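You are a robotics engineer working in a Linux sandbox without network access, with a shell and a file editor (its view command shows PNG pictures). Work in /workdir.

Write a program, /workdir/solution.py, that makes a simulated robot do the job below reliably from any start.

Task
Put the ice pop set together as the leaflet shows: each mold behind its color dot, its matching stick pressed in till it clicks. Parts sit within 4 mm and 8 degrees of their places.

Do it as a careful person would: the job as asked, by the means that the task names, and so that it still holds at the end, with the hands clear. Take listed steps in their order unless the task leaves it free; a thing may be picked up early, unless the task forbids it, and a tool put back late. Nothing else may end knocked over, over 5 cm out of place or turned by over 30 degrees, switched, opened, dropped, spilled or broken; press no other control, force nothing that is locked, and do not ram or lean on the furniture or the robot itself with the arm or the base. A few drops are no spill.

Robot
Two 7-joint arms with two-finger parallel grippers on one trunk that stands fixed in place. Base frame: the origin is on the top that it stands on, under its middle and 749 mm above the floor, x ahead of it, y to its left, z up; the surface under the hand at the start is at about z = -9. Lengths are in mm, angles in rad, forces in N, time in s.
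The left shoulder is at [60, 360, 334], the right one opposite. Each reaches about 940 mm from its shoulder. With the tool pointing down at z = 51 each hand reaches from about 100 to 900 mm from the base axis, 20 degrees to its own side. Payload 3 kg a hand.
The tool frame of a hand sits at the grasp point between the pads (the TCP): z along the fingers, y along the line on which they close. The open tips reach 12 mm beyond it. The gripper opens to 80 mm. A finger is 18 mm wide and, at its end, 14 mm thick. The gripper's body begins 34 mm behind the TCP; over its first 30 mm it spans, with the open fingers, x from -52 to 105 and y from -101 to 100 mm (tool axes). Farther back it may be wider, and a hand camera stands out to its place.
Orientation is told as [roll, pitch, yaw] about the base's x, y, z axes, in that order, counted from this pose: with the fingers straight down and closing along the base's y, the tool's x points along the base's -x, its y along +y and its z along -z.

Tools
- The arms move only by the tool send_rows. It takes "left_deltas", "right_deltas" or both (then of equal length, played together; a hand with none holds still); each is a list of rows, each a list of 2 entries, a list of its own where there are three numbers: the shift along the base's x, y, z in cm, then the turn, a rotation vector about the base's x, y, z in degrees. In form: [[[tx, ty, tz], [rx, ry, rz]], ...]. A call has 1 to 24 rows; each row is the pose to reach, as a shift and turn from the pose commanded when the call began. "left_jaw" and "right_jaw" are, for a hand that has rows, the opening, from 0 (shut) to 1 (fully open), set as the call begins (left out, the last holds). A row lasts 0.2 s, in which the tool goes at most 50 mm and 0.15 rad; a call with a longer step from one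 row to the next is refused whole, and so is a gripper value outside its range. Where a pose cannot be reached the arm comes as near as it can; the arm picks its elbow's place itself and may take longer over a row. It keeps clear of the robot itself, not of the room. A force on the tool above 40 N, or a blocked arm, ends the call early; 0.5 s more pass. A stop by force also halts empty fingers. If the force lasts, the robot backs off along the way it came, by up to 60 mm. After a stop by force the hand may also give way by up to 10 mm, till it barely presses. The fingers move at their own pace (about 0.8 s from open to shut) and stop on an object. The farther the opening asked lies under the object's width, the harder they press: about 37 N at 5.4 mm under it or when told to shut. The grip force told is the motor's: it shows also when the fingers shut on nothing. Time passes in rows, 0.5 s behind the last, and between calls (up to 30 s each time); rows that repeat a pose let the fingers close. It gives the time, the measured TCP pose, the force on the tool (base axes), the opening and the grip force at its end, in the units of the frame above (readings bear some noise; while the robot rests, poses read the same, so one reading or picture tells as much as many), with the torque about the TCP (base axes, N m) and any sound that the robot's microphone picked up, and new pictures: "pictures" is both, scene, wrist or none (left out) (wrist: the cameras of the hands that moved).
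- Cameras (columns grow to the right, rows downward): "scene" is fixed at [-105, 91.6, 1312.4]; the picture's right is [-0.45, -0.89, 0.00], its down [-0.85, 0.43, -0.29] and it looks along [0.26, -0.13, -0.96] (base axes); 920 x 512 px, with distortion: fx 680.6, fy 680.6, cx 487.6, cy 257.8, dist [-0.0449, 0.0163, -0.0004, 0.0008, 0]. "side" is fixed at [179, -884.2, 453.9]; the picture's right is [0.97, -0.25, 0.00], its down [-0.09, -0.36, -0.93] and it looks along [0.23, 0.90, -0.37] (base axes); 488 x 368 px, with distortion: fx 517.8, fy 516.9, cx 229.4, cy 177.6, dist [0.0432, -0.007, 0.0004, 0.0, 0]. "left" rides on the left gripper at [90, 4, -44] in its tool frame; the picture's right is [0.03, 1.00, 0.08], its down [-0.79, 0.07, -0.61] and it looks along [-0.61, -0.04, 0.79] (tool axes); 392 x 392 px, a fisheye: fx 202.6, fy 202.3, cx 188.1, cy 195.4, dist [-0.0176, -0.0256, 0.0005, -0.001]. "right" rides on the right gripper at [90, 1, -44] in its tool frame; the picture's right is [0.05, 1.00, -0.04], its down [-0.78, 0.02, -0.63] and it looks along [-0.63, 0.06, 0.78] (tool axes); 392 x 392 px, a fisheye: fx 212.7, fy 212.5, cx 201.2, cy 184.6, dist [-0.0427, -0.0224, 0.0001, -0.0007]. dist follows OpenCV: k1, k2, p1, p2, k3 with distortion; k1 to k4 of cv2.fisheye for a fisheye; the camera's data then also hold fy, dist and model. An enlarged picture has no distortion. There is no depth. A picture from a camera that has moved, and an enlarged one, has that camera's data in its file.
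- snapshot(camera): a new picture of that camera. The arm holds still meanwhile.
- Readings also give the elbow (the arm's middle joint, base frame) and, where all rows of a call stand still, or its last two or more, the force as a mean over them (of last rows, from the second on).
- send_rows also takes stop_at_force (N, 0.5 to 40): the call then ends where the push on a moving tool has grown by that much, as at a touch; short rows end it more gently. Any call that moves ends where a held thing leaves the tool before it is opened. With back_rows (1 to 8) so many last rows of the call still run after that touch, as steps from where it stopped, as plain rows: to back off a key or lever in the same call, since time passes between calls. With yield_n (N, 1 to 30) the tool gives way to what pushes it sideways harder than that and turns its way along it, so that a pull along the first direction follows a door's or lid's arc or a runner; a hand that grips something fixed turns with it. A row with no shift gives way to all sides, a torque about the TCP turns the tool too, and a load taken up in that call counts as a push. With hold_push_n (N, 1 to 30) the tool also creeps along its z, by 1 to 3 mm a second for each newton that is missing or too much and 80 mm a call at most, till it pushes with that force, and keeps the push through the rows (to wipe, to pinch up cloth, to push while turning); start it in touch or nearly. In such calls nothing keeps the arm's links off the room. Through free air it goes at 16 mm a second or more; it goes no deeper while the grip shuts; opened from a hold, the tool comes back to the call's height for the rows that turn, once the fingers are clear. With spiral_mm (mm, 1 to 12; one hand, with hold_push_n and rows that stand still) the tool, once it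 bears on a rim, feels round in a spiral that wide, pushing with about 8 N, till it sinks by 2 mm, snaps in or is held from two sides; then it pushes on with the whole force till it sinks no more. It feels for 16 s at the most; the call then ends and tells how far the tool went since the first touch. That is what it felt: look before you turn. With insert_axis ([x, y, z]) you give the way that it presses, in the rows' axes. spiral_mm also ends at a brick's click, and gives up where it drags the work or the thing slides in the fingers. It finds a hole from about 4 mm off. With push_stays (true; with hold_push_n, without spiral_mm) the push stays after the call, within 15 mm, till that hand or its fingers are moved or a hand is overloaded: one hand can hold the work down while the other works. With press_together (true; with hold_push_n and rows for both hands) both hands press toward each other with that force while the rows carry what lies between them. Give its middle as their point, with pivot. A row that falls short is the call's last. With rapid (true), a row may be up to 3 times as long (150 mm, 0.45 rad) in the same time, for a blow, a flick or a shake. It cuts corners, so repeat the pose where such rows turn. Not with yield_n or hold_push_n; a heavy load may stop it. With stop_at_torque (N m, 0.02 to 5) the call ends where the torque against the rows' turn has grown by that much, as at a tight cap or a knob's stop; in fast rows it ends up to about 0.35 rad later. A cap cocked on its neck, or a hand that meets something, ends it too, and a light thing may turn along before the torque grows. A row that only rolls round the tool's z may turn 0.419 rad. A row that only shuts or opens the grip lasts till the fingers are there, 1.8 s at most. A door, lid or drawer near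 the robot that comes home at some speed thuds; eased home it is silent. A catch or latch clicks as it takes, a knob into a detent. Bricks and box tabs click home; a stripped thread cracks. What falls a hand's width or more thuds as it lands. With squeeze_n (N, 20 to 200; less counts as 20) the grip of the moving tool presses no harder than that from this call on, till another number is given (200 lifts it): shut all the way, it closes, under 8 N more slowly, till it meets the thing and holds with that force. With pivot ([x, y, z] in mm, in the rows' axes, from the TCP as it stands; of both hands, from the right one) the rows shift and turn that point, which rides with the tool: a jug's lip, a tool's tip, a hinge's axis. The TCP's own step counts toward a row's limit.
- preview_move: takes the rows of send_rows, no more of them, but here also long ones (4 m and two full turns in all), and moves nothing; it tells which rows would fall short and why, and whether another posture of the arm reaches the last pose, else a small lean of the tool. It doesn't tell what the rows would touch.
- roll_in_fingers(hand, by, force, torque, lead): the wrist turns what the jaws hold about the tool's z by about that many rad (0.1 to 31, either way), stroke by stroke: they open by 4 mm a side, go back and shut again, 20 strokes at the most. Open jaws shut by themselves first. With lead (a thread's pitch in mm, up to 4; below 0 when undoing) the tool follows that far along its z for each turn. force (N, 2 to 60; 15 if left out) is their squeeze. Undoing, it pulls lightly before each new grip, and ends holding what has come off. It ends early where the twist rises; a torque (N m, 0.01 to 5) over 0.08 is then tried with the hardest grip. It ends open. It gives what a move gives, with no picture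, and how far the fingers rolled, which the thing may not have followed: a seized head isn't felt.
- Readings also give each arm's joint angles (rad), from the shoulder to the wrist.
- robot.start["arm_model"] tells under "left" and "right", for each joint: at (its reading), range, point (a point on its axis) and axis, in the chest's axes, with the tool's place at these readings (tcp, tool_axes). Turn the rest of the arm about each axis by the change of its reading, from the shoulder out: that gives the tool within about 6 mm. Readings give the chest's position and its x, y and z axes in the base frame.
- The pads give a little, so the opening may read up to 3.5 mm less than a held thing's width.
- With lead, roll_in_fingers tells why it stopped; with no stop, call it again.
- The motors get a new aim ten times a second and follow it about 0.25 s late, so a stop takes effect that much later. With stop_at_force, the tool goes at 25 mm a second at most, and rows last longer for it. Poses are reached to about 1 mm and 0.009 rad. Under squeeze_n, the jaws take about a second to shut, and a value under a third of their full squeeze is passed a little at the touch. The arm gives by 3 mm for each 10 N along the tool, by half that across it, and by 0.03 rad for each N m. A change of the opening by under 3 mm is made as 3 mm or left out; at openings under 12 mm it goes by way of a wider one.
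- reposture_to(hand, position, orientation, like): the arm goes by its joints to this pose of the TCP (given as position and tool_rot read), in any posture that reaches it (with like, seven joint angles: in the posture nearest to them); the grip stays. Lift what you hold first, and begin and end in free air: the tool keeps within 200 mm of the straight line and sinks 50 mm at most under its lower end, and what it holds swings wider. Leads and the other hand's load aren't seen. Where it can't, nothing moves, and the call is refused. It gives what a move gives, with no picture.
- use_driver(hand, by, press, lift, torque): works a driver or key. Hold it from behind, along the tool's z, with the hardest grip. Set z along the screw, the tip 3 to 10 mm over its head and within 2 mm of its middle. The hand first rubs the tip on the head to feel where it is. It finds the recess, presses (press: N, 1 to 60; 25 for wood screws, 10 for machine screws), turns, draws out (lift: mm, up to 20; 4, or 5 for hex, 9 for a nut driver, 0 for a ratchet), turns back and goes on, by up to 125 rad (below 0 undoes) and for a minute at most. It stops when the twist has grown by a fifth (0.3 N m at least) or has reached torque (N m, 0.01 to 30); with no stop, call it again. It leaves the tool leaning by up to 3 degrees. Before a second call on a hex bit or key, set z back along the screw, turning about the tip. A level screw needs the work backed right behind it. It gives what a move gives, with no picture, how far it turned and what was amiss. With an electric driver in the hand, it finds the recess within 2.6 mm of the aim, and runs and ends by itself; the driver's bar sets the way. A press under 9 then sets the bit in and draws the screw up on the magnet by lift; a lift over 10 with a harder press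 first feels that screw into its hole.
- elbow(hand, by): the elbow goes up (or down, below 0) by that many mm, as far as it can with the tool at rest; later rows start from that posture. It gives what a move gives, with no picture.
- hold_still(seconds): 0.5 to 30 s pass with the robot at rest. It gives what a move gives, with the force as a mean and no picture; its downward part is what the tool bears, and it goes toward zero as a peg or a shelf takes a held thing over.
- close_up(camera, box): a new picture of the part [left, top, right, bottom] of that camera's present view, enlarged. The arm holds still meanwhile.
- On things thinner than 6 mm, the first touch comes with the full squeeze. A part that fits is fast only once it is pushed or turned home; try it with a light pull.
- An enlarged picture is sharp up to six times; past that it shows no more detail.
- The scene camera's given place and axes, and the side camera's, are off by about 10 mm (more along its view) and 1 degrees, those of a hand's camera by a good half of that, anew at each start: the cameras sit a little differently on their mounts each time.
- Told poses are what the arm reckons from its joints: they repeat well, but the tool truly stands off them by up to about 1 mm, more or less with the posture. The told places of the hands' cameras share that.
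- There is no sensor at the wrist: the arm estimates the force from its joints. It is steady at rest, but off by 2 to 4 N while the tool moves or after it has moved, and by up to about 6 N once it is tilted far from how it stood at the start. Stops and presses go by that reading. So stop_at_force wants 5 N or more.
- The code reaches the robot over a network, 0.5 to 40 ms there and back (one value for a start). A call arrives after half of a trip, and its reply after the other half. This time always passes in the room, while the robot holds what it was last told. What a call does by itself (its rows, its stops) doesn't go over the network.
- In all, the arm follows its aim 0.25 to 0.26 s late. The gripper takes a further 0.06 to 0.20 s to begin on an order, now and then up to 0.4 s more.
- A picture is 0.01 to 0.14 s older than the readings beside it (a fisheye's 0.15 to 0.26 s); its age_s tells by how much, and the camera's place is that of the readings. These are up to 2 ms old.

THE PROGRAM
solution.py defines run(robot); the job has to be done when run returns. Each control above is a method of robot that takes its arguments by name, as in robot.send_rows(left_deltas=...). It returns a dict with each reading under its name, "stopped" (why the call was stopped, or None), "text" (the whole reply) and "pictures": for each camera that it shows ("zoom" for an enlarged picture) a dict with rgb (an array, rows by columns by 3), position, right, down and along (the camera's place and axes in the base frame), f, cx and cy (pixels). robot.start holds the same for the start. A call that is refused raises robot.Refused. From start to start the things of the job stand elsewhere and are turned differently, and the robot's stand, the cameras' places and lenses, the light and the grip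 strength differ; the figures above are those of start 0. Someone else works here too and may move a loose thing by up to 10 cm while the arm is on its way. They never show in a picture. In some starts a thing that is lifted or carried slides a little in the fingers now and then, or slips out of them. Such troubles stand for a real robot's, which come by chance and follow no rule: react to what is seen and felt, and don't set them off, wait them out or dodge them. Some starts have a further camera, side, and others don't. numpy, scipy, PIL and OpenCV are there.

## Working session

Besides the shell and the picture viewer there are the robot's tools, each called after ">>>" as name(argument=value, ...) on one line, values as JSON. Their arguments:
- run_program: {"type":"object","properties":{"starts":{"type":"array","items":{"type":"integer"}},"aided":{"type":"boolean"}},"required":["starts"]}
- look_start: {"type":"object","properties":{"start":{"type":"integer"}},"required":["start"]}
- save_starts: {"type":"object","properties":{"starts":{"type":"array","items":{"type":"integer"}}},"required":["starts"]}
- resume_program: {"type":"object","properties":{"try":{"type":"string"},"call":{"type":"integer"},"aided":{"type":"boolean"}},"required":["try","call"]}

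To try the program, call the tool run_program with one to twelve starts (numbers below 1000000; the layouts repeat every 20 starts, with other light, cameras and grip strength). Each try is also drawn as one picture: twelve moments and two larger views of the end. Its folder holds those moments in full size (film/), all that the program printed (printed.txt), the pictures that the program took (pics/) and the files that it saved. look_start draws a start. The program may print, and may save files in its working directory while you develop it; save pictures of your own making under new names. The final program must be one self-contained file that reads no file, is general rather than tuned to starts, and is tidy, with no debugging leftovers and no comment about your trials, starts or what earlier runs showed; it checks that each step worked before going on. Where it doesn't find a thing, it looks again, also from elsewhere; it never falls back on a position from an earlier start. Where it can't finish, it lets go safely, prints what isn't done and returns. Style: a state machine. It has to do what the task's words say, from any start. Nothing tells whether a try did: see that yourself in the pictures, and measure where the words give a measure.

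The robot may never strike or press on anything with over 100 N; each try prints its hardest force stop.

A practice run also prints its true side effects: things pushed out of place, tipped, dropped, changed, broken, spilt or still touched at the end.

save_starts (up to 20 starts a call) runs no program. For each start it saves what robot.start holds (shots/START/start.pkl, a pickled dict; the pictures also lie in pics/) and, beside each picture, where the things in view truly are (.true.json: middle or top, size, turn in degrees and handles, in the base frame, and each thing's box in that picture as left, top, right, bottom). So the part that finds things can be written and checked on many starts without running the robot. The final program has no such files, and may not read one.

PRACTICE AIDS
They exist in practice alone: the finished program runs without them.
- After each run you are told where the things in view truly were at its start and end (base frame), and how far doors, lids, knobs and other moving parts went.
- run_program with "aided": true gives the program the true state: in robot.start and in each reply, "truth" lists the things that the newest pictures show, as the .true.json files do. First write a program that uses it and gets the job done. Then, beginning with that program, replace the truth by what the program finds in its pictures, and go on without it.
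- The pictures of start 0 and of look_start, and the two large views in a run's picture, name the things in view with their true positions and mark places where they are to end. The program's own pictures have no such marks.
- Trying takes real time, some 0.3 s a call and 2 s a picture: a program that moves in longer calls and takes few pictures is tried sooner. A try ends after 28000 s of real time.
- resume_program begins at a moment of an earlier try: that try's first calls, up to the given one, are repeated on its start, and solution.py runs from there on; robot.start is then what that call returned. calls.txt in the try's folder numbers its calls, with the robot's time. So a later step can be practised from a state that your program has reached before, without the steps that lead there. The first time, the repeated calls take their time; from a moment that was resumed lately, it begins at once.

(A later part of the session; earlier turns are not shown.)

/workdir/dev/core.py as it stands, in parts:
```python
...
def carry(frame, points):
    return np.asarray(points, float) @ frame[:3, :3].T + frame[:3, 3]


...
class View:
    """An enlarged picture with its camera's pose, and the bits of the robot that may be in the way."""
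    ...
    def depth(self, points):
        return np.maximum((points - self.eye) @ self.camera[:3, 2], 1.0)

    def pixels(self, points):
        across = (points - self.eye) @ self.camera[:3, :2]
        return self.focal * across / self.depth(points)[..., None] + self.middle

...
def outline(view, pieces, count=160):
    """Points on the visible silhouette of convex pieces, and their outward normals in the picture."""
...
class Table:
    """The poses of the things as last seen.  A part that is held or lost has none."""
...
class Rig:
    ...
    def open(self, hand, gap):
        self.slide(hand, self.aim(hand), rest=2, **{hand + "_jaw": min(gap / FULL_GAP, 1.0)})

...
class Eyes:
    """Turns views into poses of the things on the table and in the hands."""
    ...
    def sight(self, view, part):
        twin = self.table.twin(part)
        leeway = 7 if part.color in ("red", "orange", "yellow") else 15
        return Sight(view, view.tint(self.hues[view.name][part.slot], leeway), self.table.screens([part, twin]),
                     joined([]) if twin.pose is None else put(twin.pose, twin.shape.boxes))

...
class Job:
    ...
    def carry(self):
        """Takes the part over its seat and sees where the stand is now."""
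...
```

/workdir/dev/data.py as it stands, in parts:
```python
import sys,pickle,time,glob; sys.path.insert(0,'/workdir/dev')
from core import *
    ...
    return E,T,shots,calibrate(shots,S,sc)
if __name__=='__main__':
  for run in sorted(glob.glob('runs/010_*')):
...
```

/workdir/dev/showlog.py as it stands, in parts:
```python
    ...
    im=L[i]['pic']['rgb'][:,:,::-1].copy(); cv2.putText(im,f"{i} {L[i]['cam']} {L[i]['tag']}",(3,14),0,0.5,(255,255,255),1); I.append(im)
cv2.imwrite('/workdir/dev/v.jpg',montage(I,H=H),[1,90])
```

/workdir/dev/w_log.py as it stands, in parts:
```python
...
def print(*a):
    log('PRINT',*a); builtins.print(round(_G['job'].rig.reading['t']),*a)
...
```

```bash
cd /workdir && cat dev/w_log.py; ls runs/011_start6 runs/011_start6/v | head -40
```

```text
# ======================= DEV WRAPPER =======================
import builtins, pickle, time, os
np.set_printoptions(precision=1,suppress=True,linewidth=170)
_LOG=open('log.txt','w'); _G={'n':0,'truth':{},'job':None}
os.makedirs('v',exist_ok=True)
def log(*a):
    _LOG.write('%6.1f '%(_G['job'].rig.reading['t'] if _G['job'] else 0)+' '.join(map(str,a))+'\n'); _LOG.flush()
def print(*a):
    log('PRINT',*a); builtins.print(round(_G['job'].rig.reading['t']),*a)
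def _wrap(cls,name,after=None,before=None):
    f=getattr(cls,name)
    def g(self,*a,**k):
        if before: before(self,*a,**k)
        r=f(self,*a,**k)
        if after: after(self,r,*a,**k)
        return r
    setattr(cls,name,g)
for _s in State:
    if _s is not State.DONE: _wrap(Job,_s.name.lower(),before=lambda self,n=_s.name:log('==',n,self.part,'call',_G['calls']))
class _Robot:
    def __init__(s,r): s.r=r; s.start=r.start; s.Refused=r.Refused; _G['calls']=0
    def __getattr__(s,n):
        def f(**k):
            _G['calls']+=1
            try: o=getattr(s.r,n)(**k)
            except s.r.Refused as e: log('REFUSED',n,e); raise
            _G['last']=n
            if n in('close_up','snapshot'): _G['truth']={t['name']:t for t in o.get('truth') or []}
            return o
        return f
def _note(self,r,hand,aim,o):
    extra=[l for l in o['text'].split('\n') if not l.startswith(('t:','left_','right_','chest','left joints','right joints'))]
    if not r or extra or _G['last']!='reposture_to' and (norm(self.force(hand))>6 or o[hand+'_grasp_force']>5):
        log('   ',_G['last'][:4],hand,self.told_tool(hand)[:3,3],'off',(self.told_tool(hand)-aim)[:3,3],'gap',self.gap(hand),'F',self.force(hand),'' if r else 'NOT REACHED',o['stopped'] or '',extra or '')
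_wrap(Rig,'note',_note)
def _swing(self,r,hand,goal,q):
    if abs(self.posture(hand)-q).max()>0.3: log('    posture off',hand,q,self.posture(hand))
_wrap(Rig,'swing',_swing)
def _look(self,v,name,*a,**k):
    _G['n']+=1; v.n=_G['n']; v.truth=_G['truth']; j=_G['job']; tb=j.table; h=j.mover.hold
    pickle.dump(dict(name=name,png=cv2.imencode('.png',(v.rgb*self.whites[name]).round().astype('u1'))[1],f=v.focal,cx=v.middle[0],cy=v.middle[1],camera=v.camera,white=self.whites[name],blinds=v.blinds,truth=v.truth,
        tools={x:self.tool(x) for x in HANDS},hold=h and (h.hand,str(h.part),h.held),part=str(j.part),
        table=tb and dict(stand=tb.stand,scale=tb.scale,leaflet=tb.leaflet,tray=tb.tray,hues=j.eyes.hues,parts=[(p.color,p.pose,p.home,p.placed) for p in tb.parts])),open('v/%03d.pkl'%v.n,'wb'))
_wrap(Rig,'look',_look)
def _err(part,place,view):
    t=view.truth.get(f'{part.color} ice pop {part.kind}')
    return '' if not t or place is None else 'ERR %s tilt %.0f/%d'%(carry(place,part.shape.middle)-t['centre'],np.degrees(np.arccos(np.clip(place[2,2],-1,1))),t['tilt'])
_fit=fit
def fit(shape,guess,sights,*a,**k):
    r=_fit(shape,guess,sights,*a,**k); _G.setdefault('sup',[]).append(round(float(r[1]),2)); _G['views']=[s.view for s in sights]; return r
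def _sup(): return _G.pop('sup',[])
_wrap(Eyes,'refit',lambda s,r,part,guess,views,*a,**k:log('  refit',part,[v.n for v in views],_sup(),np.array(apart(guess,r[0])),_err(part,r[0],views[0])))
_wrap(Eyes,'search',lambda s,r,part,views,*a,**k:log('  search',part,[v.n for v in views],max(_sup(),default=0),None if r is None else carry(r,part.shape.middle),_err(part,r,views[0])))
def _mh(s,r,hold,cams):
    d=hold.held@hold.grasp.tool; log('  hold',hold.hand,[v.n for v in _G['views']],_sup(),d[:3,3],np.degrees(spin(d)),_err(hold.part,s.rig.tool(hold.hand)@hold.held,_G['views'][0]))
_wrap(Eyes,'measure_hold',_mh)
def _st(s,r,view):
    t=view.truth.get('ice pop stand'); S=s.table.stand
    log('  stand',view.n,r,_sup(),S[:3,3],round(np.degrees(spin(S)[2]),1),t and ('TRUE',t['centre'][:2],t['yaw']) or '')
_wrap(Eyes,'refit_stand',_st); _wrap(Eyes,'find_stand',_st)
_wrap(Mover,'plan_pick',lambda s,r,part,place,seat:log('  plan',part,'cost %.1f'%r[0],r[1],r[2] and ('z %.0f w %.0f open %.0f tilt %.0f'%(r[2].tool[2,3],r[2].width,r[2].opening,np.degrees(np.arccos(min(1,-(place@r[2].tool)[2,2]))))),r[3]))
_cal=calibrate
def calibrate(*a):
    r=_cal(*a); log('  calibrated',[n[0]+str(len(s.slots)) for n,_,s in a[0]],r[0][:3,3],round(r[1],3),'rms %.3f'%r[4]); return r
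def run(robot):
    t=time.process_time(); _G['job']=Job(_Robot(robot)); _G['job'].run(); log('cpu',round(time.process_time()-t),'pictures',_G['n'],'calls',_G['calls'])
runs/011_start6:
calls.txt
film
film.png
log.txt
pics
printed.txt
solution.py
v

runs/011_start6/v:
001.pkl
002.pkl
003.pkl
004.pkl
005.pkl
006.pkl
007.pkl
008.pkl
009.pkl
010.pkl
011.pkl
012.pkl
013.pkl
014.pkl
015.pkl
016.pkl
017.pkl
018.pkl
019.pkl
020.pkl
021.pkl
022.pkl
023.pkl
024.pkl
025.pkl
026.pkl
027.pkl
028.pkl
029.pkl
```

```bash
cd /workdir && head -150 runs/011_start6/log.txt | cut -c1-190
```

```text
   0.0 == CALIBRATE None call 0
  62.8   calibrated ['s6', 'l6', 'l6', 'l6', 'l6', 'r6', 'r6', 'r6', 'r5'] [319.8  13.9  47. ] 0.997 rms 0.047
  62.8 == SURVEY None call 44
  62.8   stand 12 True [] [319.7  13.9  47. ] 29.3 ('TRUE', [320.0, 14.0], 29.0)
  62.8   search yellow mold [13] 0.64 [444.5 358.9  12.8] ERR [-0.5 -0.1 -1.2] tilt 86/86
  62.8   search orange mold [13] 0.87 [293.8 201.9  13.6] ERR [ 0.8 -0.1 -0.4] tilt 86/86
  62.8   search red mold [13] 0.94 [311.5 272.4  12.9] ERR [ 0.5 -0.6 -1.1] tilt 86/86
  62.8   search purple mold [13] 0.64 [310.3 355.8  12.1] ERR [ 0.3  0.8 -1.9] tilt 85/86
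  62.8   search blue mold [13] 0.84 [449.2 189.9  13.6] ERR [ 0.2 -0.1 -0.4] tilt 87/86
  62.8   search green mold [13] 0.84 [427.9 280.4  12.5] ERR [ 0.9 -0.6 -1.5] tilt 86/86
  62.8   search yellow stick [13] 0.41 None 
  62.8   search yellow stick [14] 0.48 [ 327.8 -354.2   61.9] ERR [-1.2 -1.2  0.9] tilt 0/0
  62.8   search orange stick [13] 0.45 None 
  62.8   search orange stick [14] 0.45 [ 409.9 -353.7   61.8] ERR [ 81.9 -70.7   0.8] tilt 0/0
  62.8   search red stick [13] 0.2 None 
  62.8   search red stick [14] 0.0 None 
  62.8   search purple stick [13] 0 None 
  62.8   search purple stick [14] 0.51 [ 410.9 -280.3   61.4] ERR [-0.1  1.7  0.4] tilt 1/0
  62.8   search blue stick [13] 0.2 None 
  62.8   search blue stick [14] 0.9 [ 410.5 -211.1   61.3] ERR [0.5 0.9 0.3] tilt 1/0
  62.8   search green stick [13] 0 None 
  62.8   search green stick [14] 0.95 [ 327.9 -211.9   60.9] ERR [ 0.9  0.1 -0.1] tilt 1/0
  62.8 == CHOOSE None call 48
  62.8 == SEARCH red stick call 48
  76.3   search red stick [15, 16] 0.26 None 
  76.3   search red stick [15, 17] 0.53 None 
  76.3   search red stick [16, 17] 0.46 None 
  88.2   search red stick [18, 19] 0.0 None 
  88.2   search red stick [18, 20] 0.4 None 
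  88.2   search red stick [19, 20] 0.62 None 
  99.1   search red stick [21, 22] 0.79 [ 410.2 -352.    58. ] ERR [-1.8 -0.  -3. ] tilt 6/0
  99.1 == CHOOSE red stick call 75
  99.1 == APPROACH yellow mold call 75
  99.1   plan yellow mold cost 8.1 left z -44 w 43 open 50 tilt 4 [-0.  -0.1  0.   2.8  0.1  0.3 -0.3]
 106.4   refit green mold [24] [0.9] [1.5 0.6] ERR [ 2.2 -0.  -1. ] tilt 85/86
 106.4   refit yellow mold [24] [0.8] [2.8 1.1] ERR [0.4 0.3 2. ] tilt 87/86
 106.4 == PICK yellow mold call 80
 106.4   plan yellow mold cost 7.3 left z -54 w 42 open 55 tilt 3 [-0.1 -0.1  0.1  2.9  0.   0.4 -0.3]
 111.0   refit yellow mold [25] [0.97] [1.4 0.6] ERR [0.7 0.3 0.8] tilt 87/86
 115.8     send left [434.2 362.   23.9] off [ 0.2 -0.2  0.1] gap 42.2 F [0.5 1.7 0.4]   
 117.0     send left [434.2 362.4  49.2] off [0.2 0.2 0.4] gap 42.2 F [-0.6  0.9 -0.7]   
 118.5     send left [433.6 362.  133.8] off [-0.5 -0.2 -0. ] gap 42.2 F [ 0.3 -0.1 -1.8]   
 118.5 == ROUTE yellow mold call 89
 118.5 == HAND_OVER yellow mold call 89
 127.9   hold left [26, 27] [0.91] [1.7 0.2 2.2] [ 0.5 -1.5 -0.3] ERR [-0.3  0.5 -1. ] tilt 49/49
 133.1     send right [345.8 -19.8 245.8] off [0.  0.1 0. ] gap 29.8 F [-0.9 -0.8 -0.8]   
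 136.1   hold right [28, 29] [0.95] [ 0.3  0.3 -0.4] [ 0.3 -0.2 -0.1] ERR [-0.2  0.5 -0.6] tilt 49/49
 136.1 == ROUTE yellow mold call 104
 136.1 == CARRY yellow mold call 104
 143.1     send right [363.8  75.2 209. ] off [ 0.  -0.1  0.1] gap 29.8 F [-0.1  0.  -0.4]   
 143.1   stand 30 True [0.99] [320.4  14.2  47. ] 29.3 ('TRUE', [320.0, 14.0], 29.0)
 143.1 == SET_IN yellow mold call 109
 146.4     send right [364.1  75.6 148.4] off [-0.4 -0.  -0.5] gap 29.8 F [-1.2 -0.4  1.2]   
 146.4   hold right [31] [0.99] [ 0.9  0.4 -1.2] [-0.1 -0.2 -0. ] ERR [-0.2 -1.  -0.1] tilt 0/0
 147.4     send right [365.4  76.4 137.7] off [ 0.3  0.6 -0.4] gap 29.8 F [-0.5 -0.1  1.1]   
 150.3     send right [365.1  75.8  82.4] off [ 0.  -0.1  0.3] gap 29.8 F [ 0.5 -0.5 -0.5]   
 154.1 == CHECK yellow mold call 116
 154.1   stand 32 True [0.98] [320.6  14.3  47. ] 29.3 ('TRUE', [320.0, 14.0], 29.0)
 154.1   refit yellow mold [32] [0.71] [7.1 2.6] ERR [-1.6 -0.9  6.9] tilt 2/0
 154.1 PRINT yellow mold, check: it doesn't sit in its place
 154.1 == RECOVER yellow mold call 117
 155.9 == SURVEY yellow mold call 119
 160.4   stand 34 True [] [319.8  14.1  47. ] 29.3 ('TRUE', [320.0, 14.0], 29.0)
 160.4   search yellow mold [35] 0.78 [366.3  74.6  42.7] ERR [ 1.3 -1.4 -3.3] tilt 0/0
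 160.4   search orange mold [35] 0.89 [293.8 201.9  13.6] ERR [ 0.8 -0.1 -0.4] tilt 86/86
 160.4   search red mold [35] 0.94 [311.4 272.4  12.9] ERR [ 0.4 -0.6 -1.1] tilt 86/86
 160.4   search purple mold [35] 0.63 [310.3 355.9  12.1] ERR [ 0.3  0.9 -1.9] tilt 85/86
 160.4   search blue mold [35] 0.84 [449.3 190.   13.3] ERR [ 0.3 -0.  -0.7] tilt 87/86
 160.4   search green mold [35] 0.84 [427.9 280.4  12.3] ERR [ 0.9 -0.6 -1.7] tilt 86/86
 160.4   search yellow stick [35] 0 None 
 160.4   search yellow stick [36] 0.51 [ 327.8 -354.2   61.9] ERR [-1.2 -1.2  0.9] tilt 0/0
 160.4   search orange stick [35] 0.36 None 
 160.4   search orange stick [36] 0.7 [ 415.  -352.6   61.9] ERR [ 87.  -69.6   0.9] tilt 0/0
 160.4   search red stick [35] 0.21 None 
 160.4   search red stick [36] 0.0 None 
 160.4   search purple stick [35] 0 None 
 160.4   search purple stick [36] 0.54 [ 410.9 -280.4   61.4] ERR [-0.1  1.6  0.4] tilt 1/0
 160.4   search blue stick [35] 0.28 None 
 160.4   search blue stick [36] 0.87 [ 410.4 -211.1   61.3] ERR [0.4 0.9 0.3] tilt 1/0
 160.4   search green stick [35] 0 None 
 160.4   search green stick [36] 0.95 [ 327.9 -211.9   60.9] ERR [ 0.9  0.1 -0.1] tilt 1/0
 160.4 == CHOOSE yellow mold call 125
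 160.4 == APPROACH orange mold call 125
 160.4   plan orange mold cost 7.8 right z -54 w 42 open 55 tilt 4 [ 1.2  0.4  0.   2.  -0.1  0.7  1.3]
 173.8   refit red mold [37] [0.72] [6.2 0.8] ERR [ 5.6  1.6 -3.5] tilt 87/86
 173.8   refit orange mold [37] [0.89] [1.2 1.1] ERR [ 1.1 -0.4  1.3] tilt 87/86
 173.8 == PICK orange mold call 130
 173.8   plan orange mold cost 7.1 right z -54 w 42 open 55 tilt 3 [ 1.2  0.4  0.   2.  -0.1  0.7  1.3]
 178.9   refit orange mold [38] [0.95] [1.3 0.2] ERR [ 1.1 -0.   0.1] tilt 87/86
 183.8     send right [282.  202.6  17.9] off [-0.3 -0.1 -0.2] gap 42.4 F [-0.6 -0.5  0.7]   
 184.9     send right [282.5 202.4  42.9] off [ 0.2 -0.2 -0.2] gap 42.4 F [-0.3 -0.2 -0.3]   
 186.4     send right [282.8 201.9 128.3] off [ 0.5 -0.6  0.2] gap 42.4 F [-1.2 -1.1 -1.7]   
 186.4 == ROUTE orange mold call 139
 186.4 == HAND_OVER orange mold call 139
 197.0   hold right [39, 40] [0.89] [ 0.4 -0.5  2.1] [ 0.1 -2.7 -0.5] ERR [-0.1  0.2 -1.1] tilt 48/49
 202.2     send left [345.9  17.9 248.4] off [-0.2 -0.  -0.1] gap 29.8 F [ 0.3 -0.4 -1.6]   
 205.2   hold left [41, 42] [0.99] [ 0.1  0.2 -0.1] [1.3 0.3 0. ] ERR [-0.3 -0.3 -0.8] tilt 49/49
 205.2 == ROUTE orange mold call 153
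 205.2 == CARRY orange mold call 153
 213.4     send left [304.5  41.2 208.5] off [ 0.4 -0.2  0.2] gap 29.8 F [ 0.   0.3 -0.4]   
 213.4   stand 43 True [1.0] [320.2  14.5  47. ] 29.2 ('TRUE', [320.0, 14.0], 29.0)
 213.4 == SET_IN orange mold call 159
 216.7     send left [304.5  41.7 148.6] off [ 0.1 -0.2  0.3] gap 29.8 F [ 0.7  1.4 -0.8]   
 216.7   hold left [44] [1.0] [ 0.6  0.2 -0.1] [ 1.6 -0.1 -0.3] ERR [-0.4 -0.1 -0.1] tilt 1/0
 217.7     send left [304.8  42.  138.2] off [-0.  -0.1 -0.2] gap 29.8 F [0.3 0.5 0.3]   
 220.6     send left [304.5  42.1  82.6] off [-0.3 -0.   0.3] gap 29.8 F [-0.4  0.2  1.7]   
 224.3 == CHECK orange mold call 166
 224.3   stand 45 True [0.98] [320.1  14.4  47. ] 29.2 ('TRUE', [320.0, 14.0], 29.0)
 224.3   refit orange mold [45] [0.94] [3.5 0.9] ERR [ 0.4 -1.8  3.2] tilt 1/0
 224.3 == CHOOSE orange mold call 167
 224.3 == APPROACH red mold call 167
 224.3   plan red mold cost 7.7 right z -54 w 42 open 55 tilt 3 [ 1.2  0.6  0.   1.7 -0.1  0.8  1.3]
 233.9 REFUSED reposture_to it found no way there; nothing moved
 258.5   refit purple mold [46] [0.68] [4.  0.5] ERR [ 3.8  1.7 -3.9] tilt 85/86
 258.5   refit green mold [46] [0.82] [2.4 2.4] ERR [ 2.3 -0.4 -1.8] tilt 88/86
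 258.5   refit red mold [46] [0.88] [3.2 0.7] ERR [ 3.4 -0.3 -2.5] tilt 87/86
 258.5 == PICK red mold call 175
 258.5   plan red mold cost 7.5 right z -54 w 42 open 55 tilt 3 [ 1.2  0.6  0.   1.7 -0.1  0.8  1.3]
 261.4 REFUSED reposture_to it found no way there; nothing moved
 263.4   refit red mold [47] [0.91] [0.8 0.4] ERR [ 3.3 -0.3 -1.4] tilt 88/86
 268.3     send right [302.4 273.9  19.4] off [-0.1  0.7 -0.2] gap 42.6 F [-0.8  0.3  0.5]   
 269.6     send right [302.6 273.   44.7] off [ 0.1 -0.2  0.1] gap 42.6 F [-1.2 -0.1 -0.6]   
 271.1     send right [302.8 272.6 129.3] off [ 0.3 -0.5 -0.3] gap 42.6 F [-0.1  0.7 -1.4]   
 271.1 == ROUTE red mold call 185
 271.1 == HAND_OVER red mold call 185
 282.5   hold right [48, 49] [0.72, 0.36, 0.72, 0.34, 0.72, 0.72, 0.37, 0.72, 0.32, 0.72] [ 2.6 -0.4  0.1] [-0.4 -2.6 -0. ] ERR [-0.3  0.8 -0.8] tilt 48/49
 287.9     send left [346.7  16.7 247.3] off [ 0.2  0.2 -0.3] gap 29.4 F [ 1.2 -0.2 -2.5]   
 291.0   hold left [50, 51] [0.78, 0.78, 0.77, 0.37, 0.77, 0.78, 0.76, 0.78, 0.28, 0.27] [0.9 0.2 1. ] [ 0.3 -0.7 -0.9] ERR [ 0.1 -0.6 -0.6] tilt 48/49
 291.0 == ROUTE red mold call 200
 291.0 == CARRY red mold call 200
 298.8     send left [246.2   8.9 209.4] off [ 0.2 -0.2 -0. ] gap 29.4 F [0.9 1.2 0.5]   
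 298.8   stand 52 True [1.0] [320.2  14.5  47. ] 29.2 ('TRUE', [320.0, 14.0], 29.0)
 298.8 == SET_IN red mold call 205
 302.1     send left [246.1   9.3 149.4] off [ 0.   0.1 -0. ] gap 29.4 F [-0.3 -0.3  1.4]   
 302.1   hold left [53] [0.98] [-0.5  0.2  0.7] [ 1.2 -0.3 -0.4] ERR [ 0.8  0.3 -1.1] tilt 1/1
 303.0     send left [244.5   8.7 139.2] off [-0.3  0.1  0.1] gap 29.4 F [-0.4  0.5  1. ]   
 305.9     send left [244.7   8.   83.2] off [-0.1 -0.6  0.1] gap 29.4 F [-0.3  0.4  1.3]   
 309.9 == CHECK red mold call 212
 309.9   stand 54 True [0.95] [320.4  14.4  47. ] 29.2 ('TRUE', [320.0, 14.0], 29.0)
 309.9   refit red mold [54] [0.94] [1.7 0.5] ERR [ 1.1 -1.2  1.1] tilt 0/0
 309.9 == CHOOSE red mold call 213
 309.9 == APPROACH yellow mold call 213
 309.9   plan yellow mold cost 1.6 left z -5 w 29 open 45 tilt 0 [ 0.7 -0.1  0.   2.7  0.   0.6  1.3]
 315.0   refit yellow mold [55] [0.82] [3.8 2.9] ERR [1.6 0.1 0.4] tilt 1/0
 315.0 == PICK yellow mold call 217
 315.0   plan yellow mold cost 1.5 left z -5 w 29 open 45 tilt 1 [ 0.8 -0.2  0.   2.7 -0.   0.6  1.3]
 319.9   refit yellow mold [56] [0.94] [1.4 0.4] ERR [ 0.2 -0.7  0.7] tilt 1/0
 324.8     send left [364.   74.7  83.7] off [-0.4 -0.1  0.3] gap 28.9 F [0.8 0.5 0.2]   
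 325.9     send left [364.   74.6 108.2] off [-0.4 -0.2 -0.2] gap 28.9 F [-0.2  1.1 -0.9]   
 327.4     send left [364.4  75.3 192.9] off [-0.   0.5 -0.5] gap 28.9 F [ 0.4  0.  -2. ]   
```

```bash
cd /workdir && cat > dev/vw.py <<'EOF'
"""load dumped views: import vw; v,tb,eyes=vw.load('011_start6',12)"""
import sys,pickle,types
sys.path.insert(0,'/workdir/dev')
from core import *
import core
np.set_printoptions(precision=2,suppress=True,linewidth=170)
def load(run,n):
    d=pickle.load(open(f'/workdir/runs/{run}/v/{n:03d}.pkl','rb'))
    rgb=cv2.imdecode(d['png'],1)
    v=View(d['name'],dict(rgb=rgb,f=d['f'],cx=d['cx'],cy=d['cy']),d['camera'],d['white'],d['blinds']); v.d=d; v.raw=rgb; v.n=n
    t=d['table']; tb=eyes=None
    if t:
        tb=Table(t['stand'],t['scale'],[p[0] for p in t['parts'][:6]]); tb.leaflet=t['leaflet']; tb.tray=t['tray']
        for p,q in zip(tb.parts,t['parts']):
            p.pose,p.home,p.placed=q[1:4]
        eyes=Eyes(None,tb,t['hues'])
        tb.by={str(p):p for p in tb.parts}
    return v,tb,eyes
def draw(v,items,size=640,crop=None):
    im=v.raw[...,::-1].copy(); k=size/max(im.shape[:2]); x0=y0=0
    if crop is not None:
        px=v.pixels(np.array(crop[0])); r=crop[1]*v.focal/v.depth(np.array(crop[0]))
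        x0,y0=px-r; k=size/(2*r)
        im=cv2.warpAffine(im,np.array([[k,0,-k*x0],[0,k,-k*y0]]),(size,size),flags=cv2.INTER_CUBIC)
    else: im=cv2.warpAffine(im,np.array([[k,0,0],[0,k,0.]]),(size,size),flags=cv2.INTER_AREA)
    for shape,place,col in items:
        if place is None: continue
        pts,_=outline(v,[carry(place,p) for p in shape.pieces],200)
        for p in (v.pixels(pts)-(x0,y0))*k:
            if abs(p).max()<5000: cv2.circle(im,tuple(np.round(p*8).astype(int)),6,col,-1,cv2.LINE_AA,3)
    cv2.putText(im,f"{v.n} {v.name} {v.d['part']}",(4,16),0,0.55,(255,0,255),2)
    return im
def show(ims,cols=3,out='/workdir/dev/v.jpg'):
    ims=list(ims); cols=min(cols,len(ims))
    while len(ims)%cols: ims.append(np.zeros_like(ims[0]))
    cv2.imwrite(out,np.vstack([np.hstack(ims[i:i+cols]) for i in range(0,len(ims),cols)]),[1,88])
def known(v,tb):
    if not tb: return []
    it=[(p.shape,p.pose,(0,0,0)) for p in tb.parts]+[(tb.stand_shape,tb.stand,(255,0,0))]
    h=v.d['hold']
    if h: it.append((tb.by[h[1]].shape,v.d['tools'][h[0]]@h[2],(255,255,0)))
    return it
if __name__=='__main__':
    run=sys.argv[1]; ims=[]; a=[x for x in sys.argv[2:] if x.isdigit()]
    for n in a:
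        v,tb,e=load(run,int(n)); ims.append(draw(v,[] if 'raw' in sys.argv else known(v,tb),800 if len(a)<3 else 520 if len(a)<7 else 400))
    show(ims,2 if len(a) in(2,4) else 3 if len(a)<7 else 4)
EOF
grep -n "PRINT" runs/011_start6/log.txt | cut -c1-120 | head -60
```

```text
60: 154.1 PRINT yellow mold, check: it doesn't sit in its place
163: 339.9 PRINT yellow mold, check: it doesn't sit in its place
205: 380.8 PRINT yellow mold, check: it doesn't sit in its place
247: 423.7 PRINT yellow mold, check: it doesn't sit in its place
289: 466.0 PRINT yellow mold, check: it doesn't sit in its place
331: 506.7 PRINT yellow mold, check: it doesn't sit in its place
373: 549.2 PRINT yellow mold, check: it doesn't sit in its place
415: 590.0 PRINT yellow mold, check: it doesn't sit in its place
465: 687.4 PRINT purple mold, check: it doesn't sit in its place
566: 846.6 PRINT purple mold, check: it doesn't sit in its place
610: 890.0 PRINT purple mold, check: it doesn't sit in its place
654: 932.8 PRINT purple mold, check: it doesn't sit in its place
698: 975.8 PRINT purple mold, check: it doesn't sit in its place
742:1020.2 PRINT purple mold, check: it doesn't sit in its place
786:1062.4 PRINT purple mold, check: it doesn't sit in its place
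830:1104.6 PRINT purple mold, check: it doesn't sit in its place
891:1164.4 PRINT red stick, approach: it isn't where it was
936:1287.0 PRINT red stick, approach: it isn't where it was
963:1325.3 PRINT red stick, approach: it isn't where it was
990:1365.3 PRINT red stick, approach: it isn't where it was
1016:1406.0 PRINT red stick, approach: it isn't where it was
1042:1443.9 PRINT red stick, approach: it isn't where it was
1068:1481.4 PRINT red stick, approach: it isn't where it was
1097:1528.3 PRINT red stick, pick: it moved while the hand was on its way
1150:1586.9 PRINT blue stick, check: it didn't click
1201:1644.0 PRINT green stick, check: it doesn't sit in its place
1249:1688.8 PRINT blue stick, check: it doesn't sit in its place
1286:1715.5 PRINT green stick, pick: the fingers met something on their way
1310:1722.8 PRINT blue stick, approach: no hand can get at it
1368:1764.4 PRINT green stick, check: it doesn't sit in its place
1416:1800.3 PRINT blue stick, approach: it isn't where it was
1570:1995.3 PRINT blue stick, search: it is nowhere to be seen
1599:2012.4 PRINT green stick, approach: it isn't where it was
1759:2217.5 PRINT green stick, search: it is nowhere to be seen
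1781:2222.3 PRINT Not done: yellow mold, purple mold, yellow stick, red stick, purple stick, blue stick, green stick.
```

```bash
cd /workdir && python3 dev/vw.py 011_start6 14 32 45 15 21 22 raw && cp dev/v.jpg dev/v1.jpg; sed -n 1098,1260p runs/011_start6/log.txt | grep -v "  search" | cut -c1-190
```

```text
1528.3 == RECOVER red stick call 1104
1530.1 == SURVEY red stick call 1106
1535.9   stand 294 True [] [320.2  16.   47. ] 28.9 ('TRUE', [320.0, 14.0], 29.0)
1535.9 == CHOOSE red stick call 1112
1535.9 == APPROACH blue stick call 1112
1535.9   plan blue stick cost 2.3 right z 19 w 12 open 28 tilt 1 [ 0.4 -0.3 -0.   2.8  0.   0.6 -1.2]
1545.9   refit purple stick [297] [1.0] [2.1 4.9] ERR [-0.   0.7 -1.4] tilt 1/0
1545.9   refit green stick [297] [0.99] [2.2 1.2] ERR [-0.3  0.6 -1.9] tilt 1/0
1545.9   refit blue stick [297] [1.0] [1.8 2.5] ERR [ 0.3  1.2 -1.5] tilt 1/0
1545.9 == PICK blue stick call 1116
1545.9   plan blue stick cost 2.2 right z 19 w 12 open 28 tilt 1 [ 0.4 -0.3 -0.   2.8 -0.   0.6 -1.2]
1552.2   refit blue stick [298] [1.0] [0.6 0.4] ERR [-0.   1.7 -1.4] tilt 0/0
1556.9     send right [ 410.1 -209.8   86.6] off [-0.3  0.1  0. ] gap 12.3 F [-0.1  0.4  0.5]   
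1558.0     send right [ 410.6 -210.   111.3] off [ 0.2 -0.  -0.3] gap 12.3 F [-0.6 -0.8 -1.9]   
1559.5     send right [ 409.6 -209.8  197.1] off [-0.7  0.2  0.5] gap 12.3 F [ 0.  -0.1 -1.6]   
1559.5 == ROUTE blue stick call 1125
1559.5 == CARRY blue stick call 1125
1563.3     send right [335.6 -11.6 233. ] off [-0.2 -0.1 -0.3] gap 12.3 F [-0.3 -0.7 -0.7]   
1563.3   stand 299 True [0.96] [320.8  13.6  47. ] 28.9 ('TRUE', [320.0, 14.0], 29.0)
1563.3 == SET_IN blue stick call 1128
1565.5     send right [336.1 -13.7 203.4] off [-0.3  0.2  0.1] gap 12.3 F [-1.8 -0.7  0.1]   
1565.5   hold right [300] [0.97] [-2.1 -0.3  2.9] [-1.2  9.4  0. ] ERR [-0.2 -1.  -4.1] tilt 10/0
1566.6     send right [333.8 -14.7 181. ] off [-0.2  0.1  0.3] gap 12.3 F [-1.1 -1.3 -0.6]   
1568.3     send right [333.7 -14.2 153. ] off [-0.3  0.6  0.3] gap 12.3 F [-0.1 -1.4  0.1]   
1568.3 == PRESS blue stick call 1132
1570.6     send right [334.4 -14.3 120.8] off [0.3 0.5 0.1] gap 12.3 F [ 0.6 -0.5 -0.6]   
1571.9     send right [333.9 -14.5 115.6] off [-0.2  0.3 -0.1] gap 12.3 F [ 0.7 -1.2 -0.2]   
1573.0     send right [334.  -14.7 112.8] off [-0.1  0.1  0.1] gap 12.3 F [ 0.6 -1.1 -0.1]   
1574.2     send right [334.  -14.5 110.5] off [-0.1  0.3 -0.2] gap 12.3 F [ 0.3 -0.2  0. ]   
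1575.2     send right [333.9 -14.5 109.3] off [-0.2  0.3  0.6] gap 12.3 F [-0.4  0.1  2. ]   
1576.4     send right [333.6 -14.  109. ] off [-0.5  0.8  2.3] gap 12.3 F [-1.1 -0.2  5.6]   
1577.5     send right [334.  -14.1 108.5] off [-0.1  0.7  3.8] gap 12.3 F [-1.9  0.  10.4]   
1578.6     send right [333.8 -13.6 107.9] off [-0.3  1.2  5.2] gap 12.3 F [-1.4 -0.9 14.2]   
1579.7     send right [334.  -13.4 107.6] off [-0.1  1.4  6.9] gap 12.3 F [-1.9 -1.8 19.6]   
1580.8     send right [333.8 -13.4 107.4] off [-0.3  1.4  8.7] gap 12.3 F [-2.5 -3.6 25.5]   
1581.9     send right [333.5 -13.3 107.3] off [-0.6  1.5 10.6] gap 12.3 F [-3.4 -4.  28.3]   
1583.0     send right [333.4 -13.3 107.8] off [-0.1  0.   0. ] gap 12.3 F [-0.2 -0.5  1.8]   
1586.9 == CHECK blue stick call 1147
1586.9   stand 301 True [0.95] [320.8  13.7  47. ] 28.9 ('TRUE', [320.0, 14.0], 29.0)
1586.9   refit blue stick [301] [0.89] [4.2 4. ] ERR [-0.1 -0.8  0.3] tilt 3/5
1586.9 PRINT blue stick, check: it didn't click
1586.9 == RECOVER blue stick call 1148
1588.8 == SURVEY blue stick call 1150
1593.2   stand 303 True [] [318.8  15.7  47. ] 28.9 ('TRUE', [320.0, 14.0], 29.0)
1593.2 == CHOOSE blue stick call 1156
1593.2 == APPROACH green stick call 1156
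1593.2   plan green stick cost 3.1 right z 19 w 12 open 28 tilt 14 [ 0.7 -0.4 -0.1  2.8 -0.3  0.9 -0.7]
1605.5   refit purple stick [306] [0.96] [1.8 3.7] ERR [ 0.8  0.1 -1.1] tilt 1/0
1605.5   refit green stick [306] [1.0] [1.4 0.3] ERR [-0.3 -0.3 -1.4] tilt 1/0
1605.5 == PICK green stick call 1161
1605.5   plan green stick cost 3.0 right z 19 w 12 open 28 tilt 14 [ 0.7 -0.4 -0.1  2.8 -0.3  0.9 -0.7]
1611.6   refit green stick [307] [0.99] [1.  0.2] ERR [ 0.   0.6 -1.6] tilt 1/0
1614.7     send right [ 328.8 -210.8   88.1] off [0.3 0.5 1.8] gap 28.3 F [-1.3  1.4  0.5] NOT REACHED stopped in row 5 (right hand): the force on the tool changed by as much as was asked; t
1616.6     send right [ 328.8 -210.8   88.1] off [0. 0. 0.] gap 12.3 F [-1.4  1.6  0.1]   
1617.7     send right [ 327.9 -211.2  110.8] off [-0.6  0.2 -0.4] gap 12.3 F [0.  1.7 0.2]   
1619.2     send right [ 327.8 -211.7  195.6] off [-0.6 -0.2 -0.7] gap 12.3 F [-1.   0.3 -0.9]   
1619.2 == ROUTE green stick call 1169
1619.2 == CARRY green stick call 1169
1622.5     send right [275.3 -44.4 233.3] off [0.3 0.2 0.1] gap 12.3 F [-0.8  0.4 -0.2]   
1622.5   stand 308 True [0.96] [320.4  13.6  47. ] 29.0 ('TRUE', [320.0, 14.0], 29.0)
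1622.5 == SET_IN green stick call 1172
1624.6     send right [276.8 -46.9 203. ] off [ 0.2 -0.2 -0.2] gap 12.3 F [-0.9  1.  -0.3]   
1624.6   hold right [309] [0.81] [-1.8  0.   3.2] [ 0.1  2.8 -0. ] ERR [ 1.3  0.4 -3.5] tilt 3/1
1625.8     send right [275.3 -47.  181.6] off [-0.5  0.2 -0.1] gap 12.3 F [-1.1  0.6 -0.1]   
1627.5     send right [276.1 -47.1 153.5] off [ 0.3  0.1 -0.2] gap 12.3 F [-1.   0.7 -0.5]   
1627.5 == PRESS green stick call 1176
1629.8     send right [276.9 -46.7 125.3] off [1.1 0.5 3.6] gap 12.3 F [1.  0.1 8.7]   
1631.1     send right [276.8 -46.3 120. ] off [1.  0.9 3.4] gap 12.3 F [ 0.9 -0.5  9.2]   
1632.2     send right [276.9 -46.1 117.1] off [1.1 1.1 3.5] gap 12.3 F [1.2 0.1 9. ]   
1633.3     send right [276.6 -46.  115. ] off [0.8 1.2 3.4] gap 12.3 F [0.8 0.  8.7]   
1634.4     send right [277.  -46.  113.1] off [1.2 1.2 3.5] gap 12.3 F [-0.8  0.7  9.6]   
1635.5     send right [276.8 -46.1 113. ] off [1.  1.1 5.4] gap 12.3 F [-0.1  0.7 13.2]   
1636.6     send right [276.8 -46.3 109.1] off [1.  0.9 3.5] gap 12.3 F [1.1 2.2 9. ]   
1637.7     send right [276.7 -45.9 107.5] off [0.9 1.3 3.9] gap 12.3 F [ 0.4  1.1 10.4]   ['heard: snap']
1638.8     send right [276.9 -45.6 107.3] off [1.1 1.6 5.7] gap 12.3 F [-0.6 -0.5 17.6]   
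1639.7     send right [277.  -45.9 107.5] off [ 0.1 -0.3 -0.3] gap 12.3 F [0.1 0.4 1.8]   
1644.0 == CHECK green stick call 1189
1644.0   stand 310 True [1.0] [320.3  13.6  47. ] 28.9 ('TRUE', [320.0, 14.0], 29.0)
1644.0   refit green stick [310] [0.99] [0.4 2. ] ERR [ 2.2  0.2 -4.1] tilt 1/2
1644.0 PRINT green stick, check: it doesn't sit in its place
1644.0 == RECOVER green stick call 1190
1645.9 == SURVEY green stick call 1192
1650.0   stand 312 True [] [318.3  15.6  47. ] 28.9 ('TRUE', [320.0, 14.0], 29.0)
1650.0 == CHOOSE green stick call 1198
1650.0 == APPROACH blue stick call 1198
1650.0   plan blue stick cost 3.2 right z 19 w 12 open 28 tilt 3 [ 0.9 -0.2  0.   2.6 -0.   0.7  0.4]
1661.5   refit yellow mold [315] [0.77] [4.2 1. ] ERR [ 3.3  3.1 -3. ] tilt 0/0
1661.5   refit purple mold [315] [0.98] [1.7 1.3] ERR [ 2.5 -0.1 -2.9] tilt 0/0
1661.5   refit red stick [315] [0.0] [0. 0.] ERR [-2.2  4.7  4.6] tilt 18/2
1661.5   refit green stick [315] [0.95] [1.2 0.2] ERR [ 1.6 -0.1 -3.2] tilt 1/2
1661.5   refit blue stick [315] [0.96] [0.3 1.1] ERR [ 0.2 -0.9  0.6] tilt 4/5
1661.5 == PICK blue stick call 1203
1661.5   plan blue stick cost 3.1 right z 19 w 12 open 28 tilt 4 [ 0.9 -0.2  0.   2.6 -0.   0.6  0.5]
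1668.2   refit blue stick [316] [1.0] [1.  0.4] ERR [ 0.6 -0.6 -0.3] tilt 5/5
1672.8     send right [334.8 -14.  108.6] off [-0.1  0.  -0.1] gap 12.0 F [-0.8 -0.1 -1.3]   
1673.9     send right [334.5 -14.2 133.2] off [-0.4 -0.1 -0.4] gap 12.0 F [-0.9 -0.7 -1.7]   
1675.4     send right [334.3 -13.9 218.8] off [-0.5  0.3  0.2] gap 12.0 F [-0.1 -0.8 -2.2]   
1675.4 == ROUTE blue stick call 1212
1675.4 == CARRY blue stick call 1212
1677.4     send right [334.  -11.7 233.1] off [ 0.1  0.2 -0.2] gap 12.0 F [-0.4 -1.  -0.9]   
1677.4   stand 317 True [0.85] [320.7  13.7  47. ] 28.9 ('TRUE', [320.0, 14.0], 29.0)
1677.4 == SET_IN blue stick call 1215
1679.5     send right [335.8 -14.1 203.4] off [-0.4 -0.3  0.1] gap 12.0 F [-1.1  0.6  0.1]   
1679.5   hold right [318] [0.77, 0.8, 0.75, 0.8, 0.61, 0.77, 0.77, 0.55, 0.81] [-3.5 -0.2  4.8] [-1.3 13.3 -0.1] ERR [-2.8 -1.5 -4.7] tilt 13/0
1680.8     send right [332.1 -15.5 182.3] off [-0.   0.2  0.2] gap 12.0 F [-1.2 -0.6  0.3]   
1682.5     send right [332.  -15.5 153.5] off [-0.2  0.2 -0.6] gap 12.0 F [-0.1 -1.1 -0.8]   
1682.5 == PRESS blue stick call 1219
1684.2     send right [330.3 -15.4 145.6] off [-1.9  0.3 23.5] gap 12.3 F [-1.1 -2.7  1.2] NOT REACHED stopped in row 6 (right hand): the force on the tool passed its limit at 58 N (the read
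1684.9     send right [330.6 -14.9 145.1] off [ 0.3  0.5 -1. ] gap 12.3 F [-1.6 -3.   3.2]   ['stops so far: 1, the hardest at 58 N']
1686.2     send right [330.5 -14.9 145.1] off [ 0.2  0.5 -1. ] gap 22.4 F [-1.2 -2.8  0.4]   ['stops so far: 1, the hardest at 58 N']
1687.1     send right [326.3 -16.9 163.9] off [ 0.4  0.5 -1.6] gap 22.4 F [-0.2 -2.3  0.5]   ['stops so far: 1, the hardest at 58 N']
1688.8     send right [326.4 -16.8 253.7] off [ 0.6  0.7 -1.8] gap 22.4 F [-0.8 -1.  -1.5]   ['stops so far: 1, the hardest at 58 N']
1688.8 == CHECK blue stick call 1224
1688.8   stand 319 True [0.92] [321.1  13.7  47. ] 28.9 ('TRUE', [320.0, 14.0], 29.0)
1688.8   refit blue stick [319] [0.32] [1.6 1.5] ERR [19.3 10.4  5. ] tilt 1/32
1688.8 PRINT blue stick, check: it doesn't sit in its place
1688.8 == RECOVER blue stick call 1225
1689.8     send left [470.8 600.4 349.5] off [ 0.3  0.8 -0. ] gap 37.8 F [-0.4 -0.2 -1.2]   ['stops so far: 1, the hardest at 58 N']
1690.7     send right [326.5 -16.8 253.7] off [ 0.7  0.7 -1.8] gap 22.4 F [-0.7 -1.  -1.4]   ['stops so far: 1, the hardest at 58 N']
1690.7 == SURVEY blue stick call 1227
1692.6     repo right [ 512.9 -275.5  299.9] off [-0.1 -0.2  0.3] gap 22.4 F [-0.9  0.2 -1.7]   ['stops so far: 1, the hardest at 58 N']
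1695.1     repo right [ 471.5 -599.3  350.2] off [ 1.1  0.7 -0.3] gap 22.4 F [-0.6 -0.2 -0.5]   ['stops so far: 1, the hardest at 58 N']
1695.1   stand 321 True [] [319.1  15.7  47. ] 28.9 ('TRUE', [320.0, 14.0], 29.0)
```

View /workdir/dev/v1.jpg

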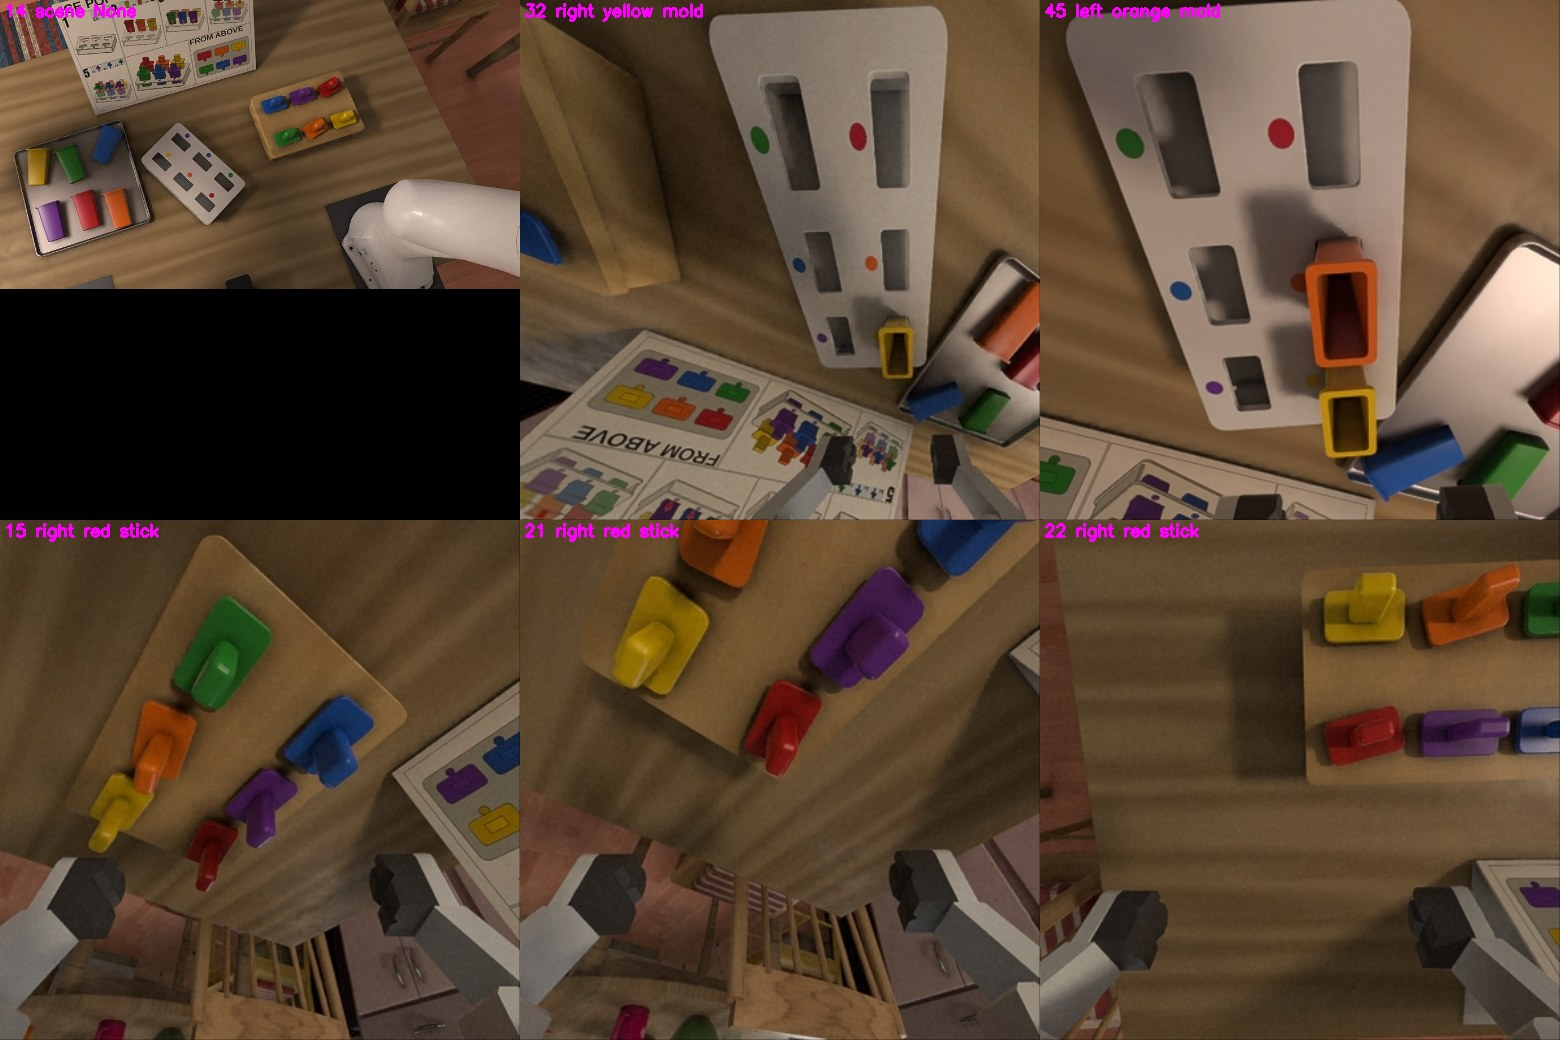

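```bash
cd /workdir && cat > dev/t7.py <<'EOF'
from vw import *
v,tb,e=load('011_start6',14)
print(e.hues, v.rgb.shape, v.focal)
ims=[]
def tp(v,part):
    t=v.d['truth'][f'{part.color} ice pop {part.kind}']; return t
for p in tb.parts:
    t=tp(v,p); c=np.array(t['centre'],float)+(Z*15 if p.kind=='stick' else 0)
    px=v.pixels(c).round().astype(int); print(p, np.median(v.hsv[px[1]-3:px[1]+4,px[0]-3:px[0]+4].reshape(-1,3),0))
print(tp(v,tb.parts[6]))
ims.append(draw(v,[],520,([370,-280,70],140)))
for c in ('orange','red'):
    s=e.sight(v,tb.by[c+' stick']); raw=v.raw; v.raw=np.dstack([(s.image*255).astype('u1')]*3); ims.append(draw(v,[],520,([370,-280,70],140))); v.raw=raw
for n in (300,309,318):
    v,tb,e=load('011_start6',n); ims.append(draw(v,known(v,tb)[-1:],520))
show(ims)
EOF
cd dev && python3 t7.py
```

```text
{'scene': array([ 46.86,  20.98, 353.34, 270.94, 215.68, 113.39], dtype=float32), 'left': array([ 47.3 ,  22.21, 353.34, 270.33, 216.27, 113.59], dtype=float32), 'right': array([ 46.55,  14.45, 351.64, 269.8 , 217.59, 114.51], dtype=float32)} (511, 920, 3) 791.7
yellow mold [ 44.94   0.75 140.27]
orange mold [ 21.7    0.82 164.62]
red mold [356.87   0.71 149.14]
purple mold [273.5    0.47 148.53]
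blue mold [219.17   0.75  88.18]
green mold [115.68   0.61  72.19]
yellow stick [ 48.54   0.97 135.9 ]
orange stick [ 25.77   0.94 149.54]
red stick [  4.18   0.87 111.37]
purple stick [282.98   0.63  69.85]
blue stick [221.88   0.67  86.49]
green stick [115.58   0.63  75.73]
{'name': 'yellow ice pop stick', 'centre': [329.0, -353.0, 61.0], 'size': [56.0, 33.0, 99.0], 'yaw': 91.0, 'tilt': 0, 'foot_top_z': [12.0, 111.0]}
```

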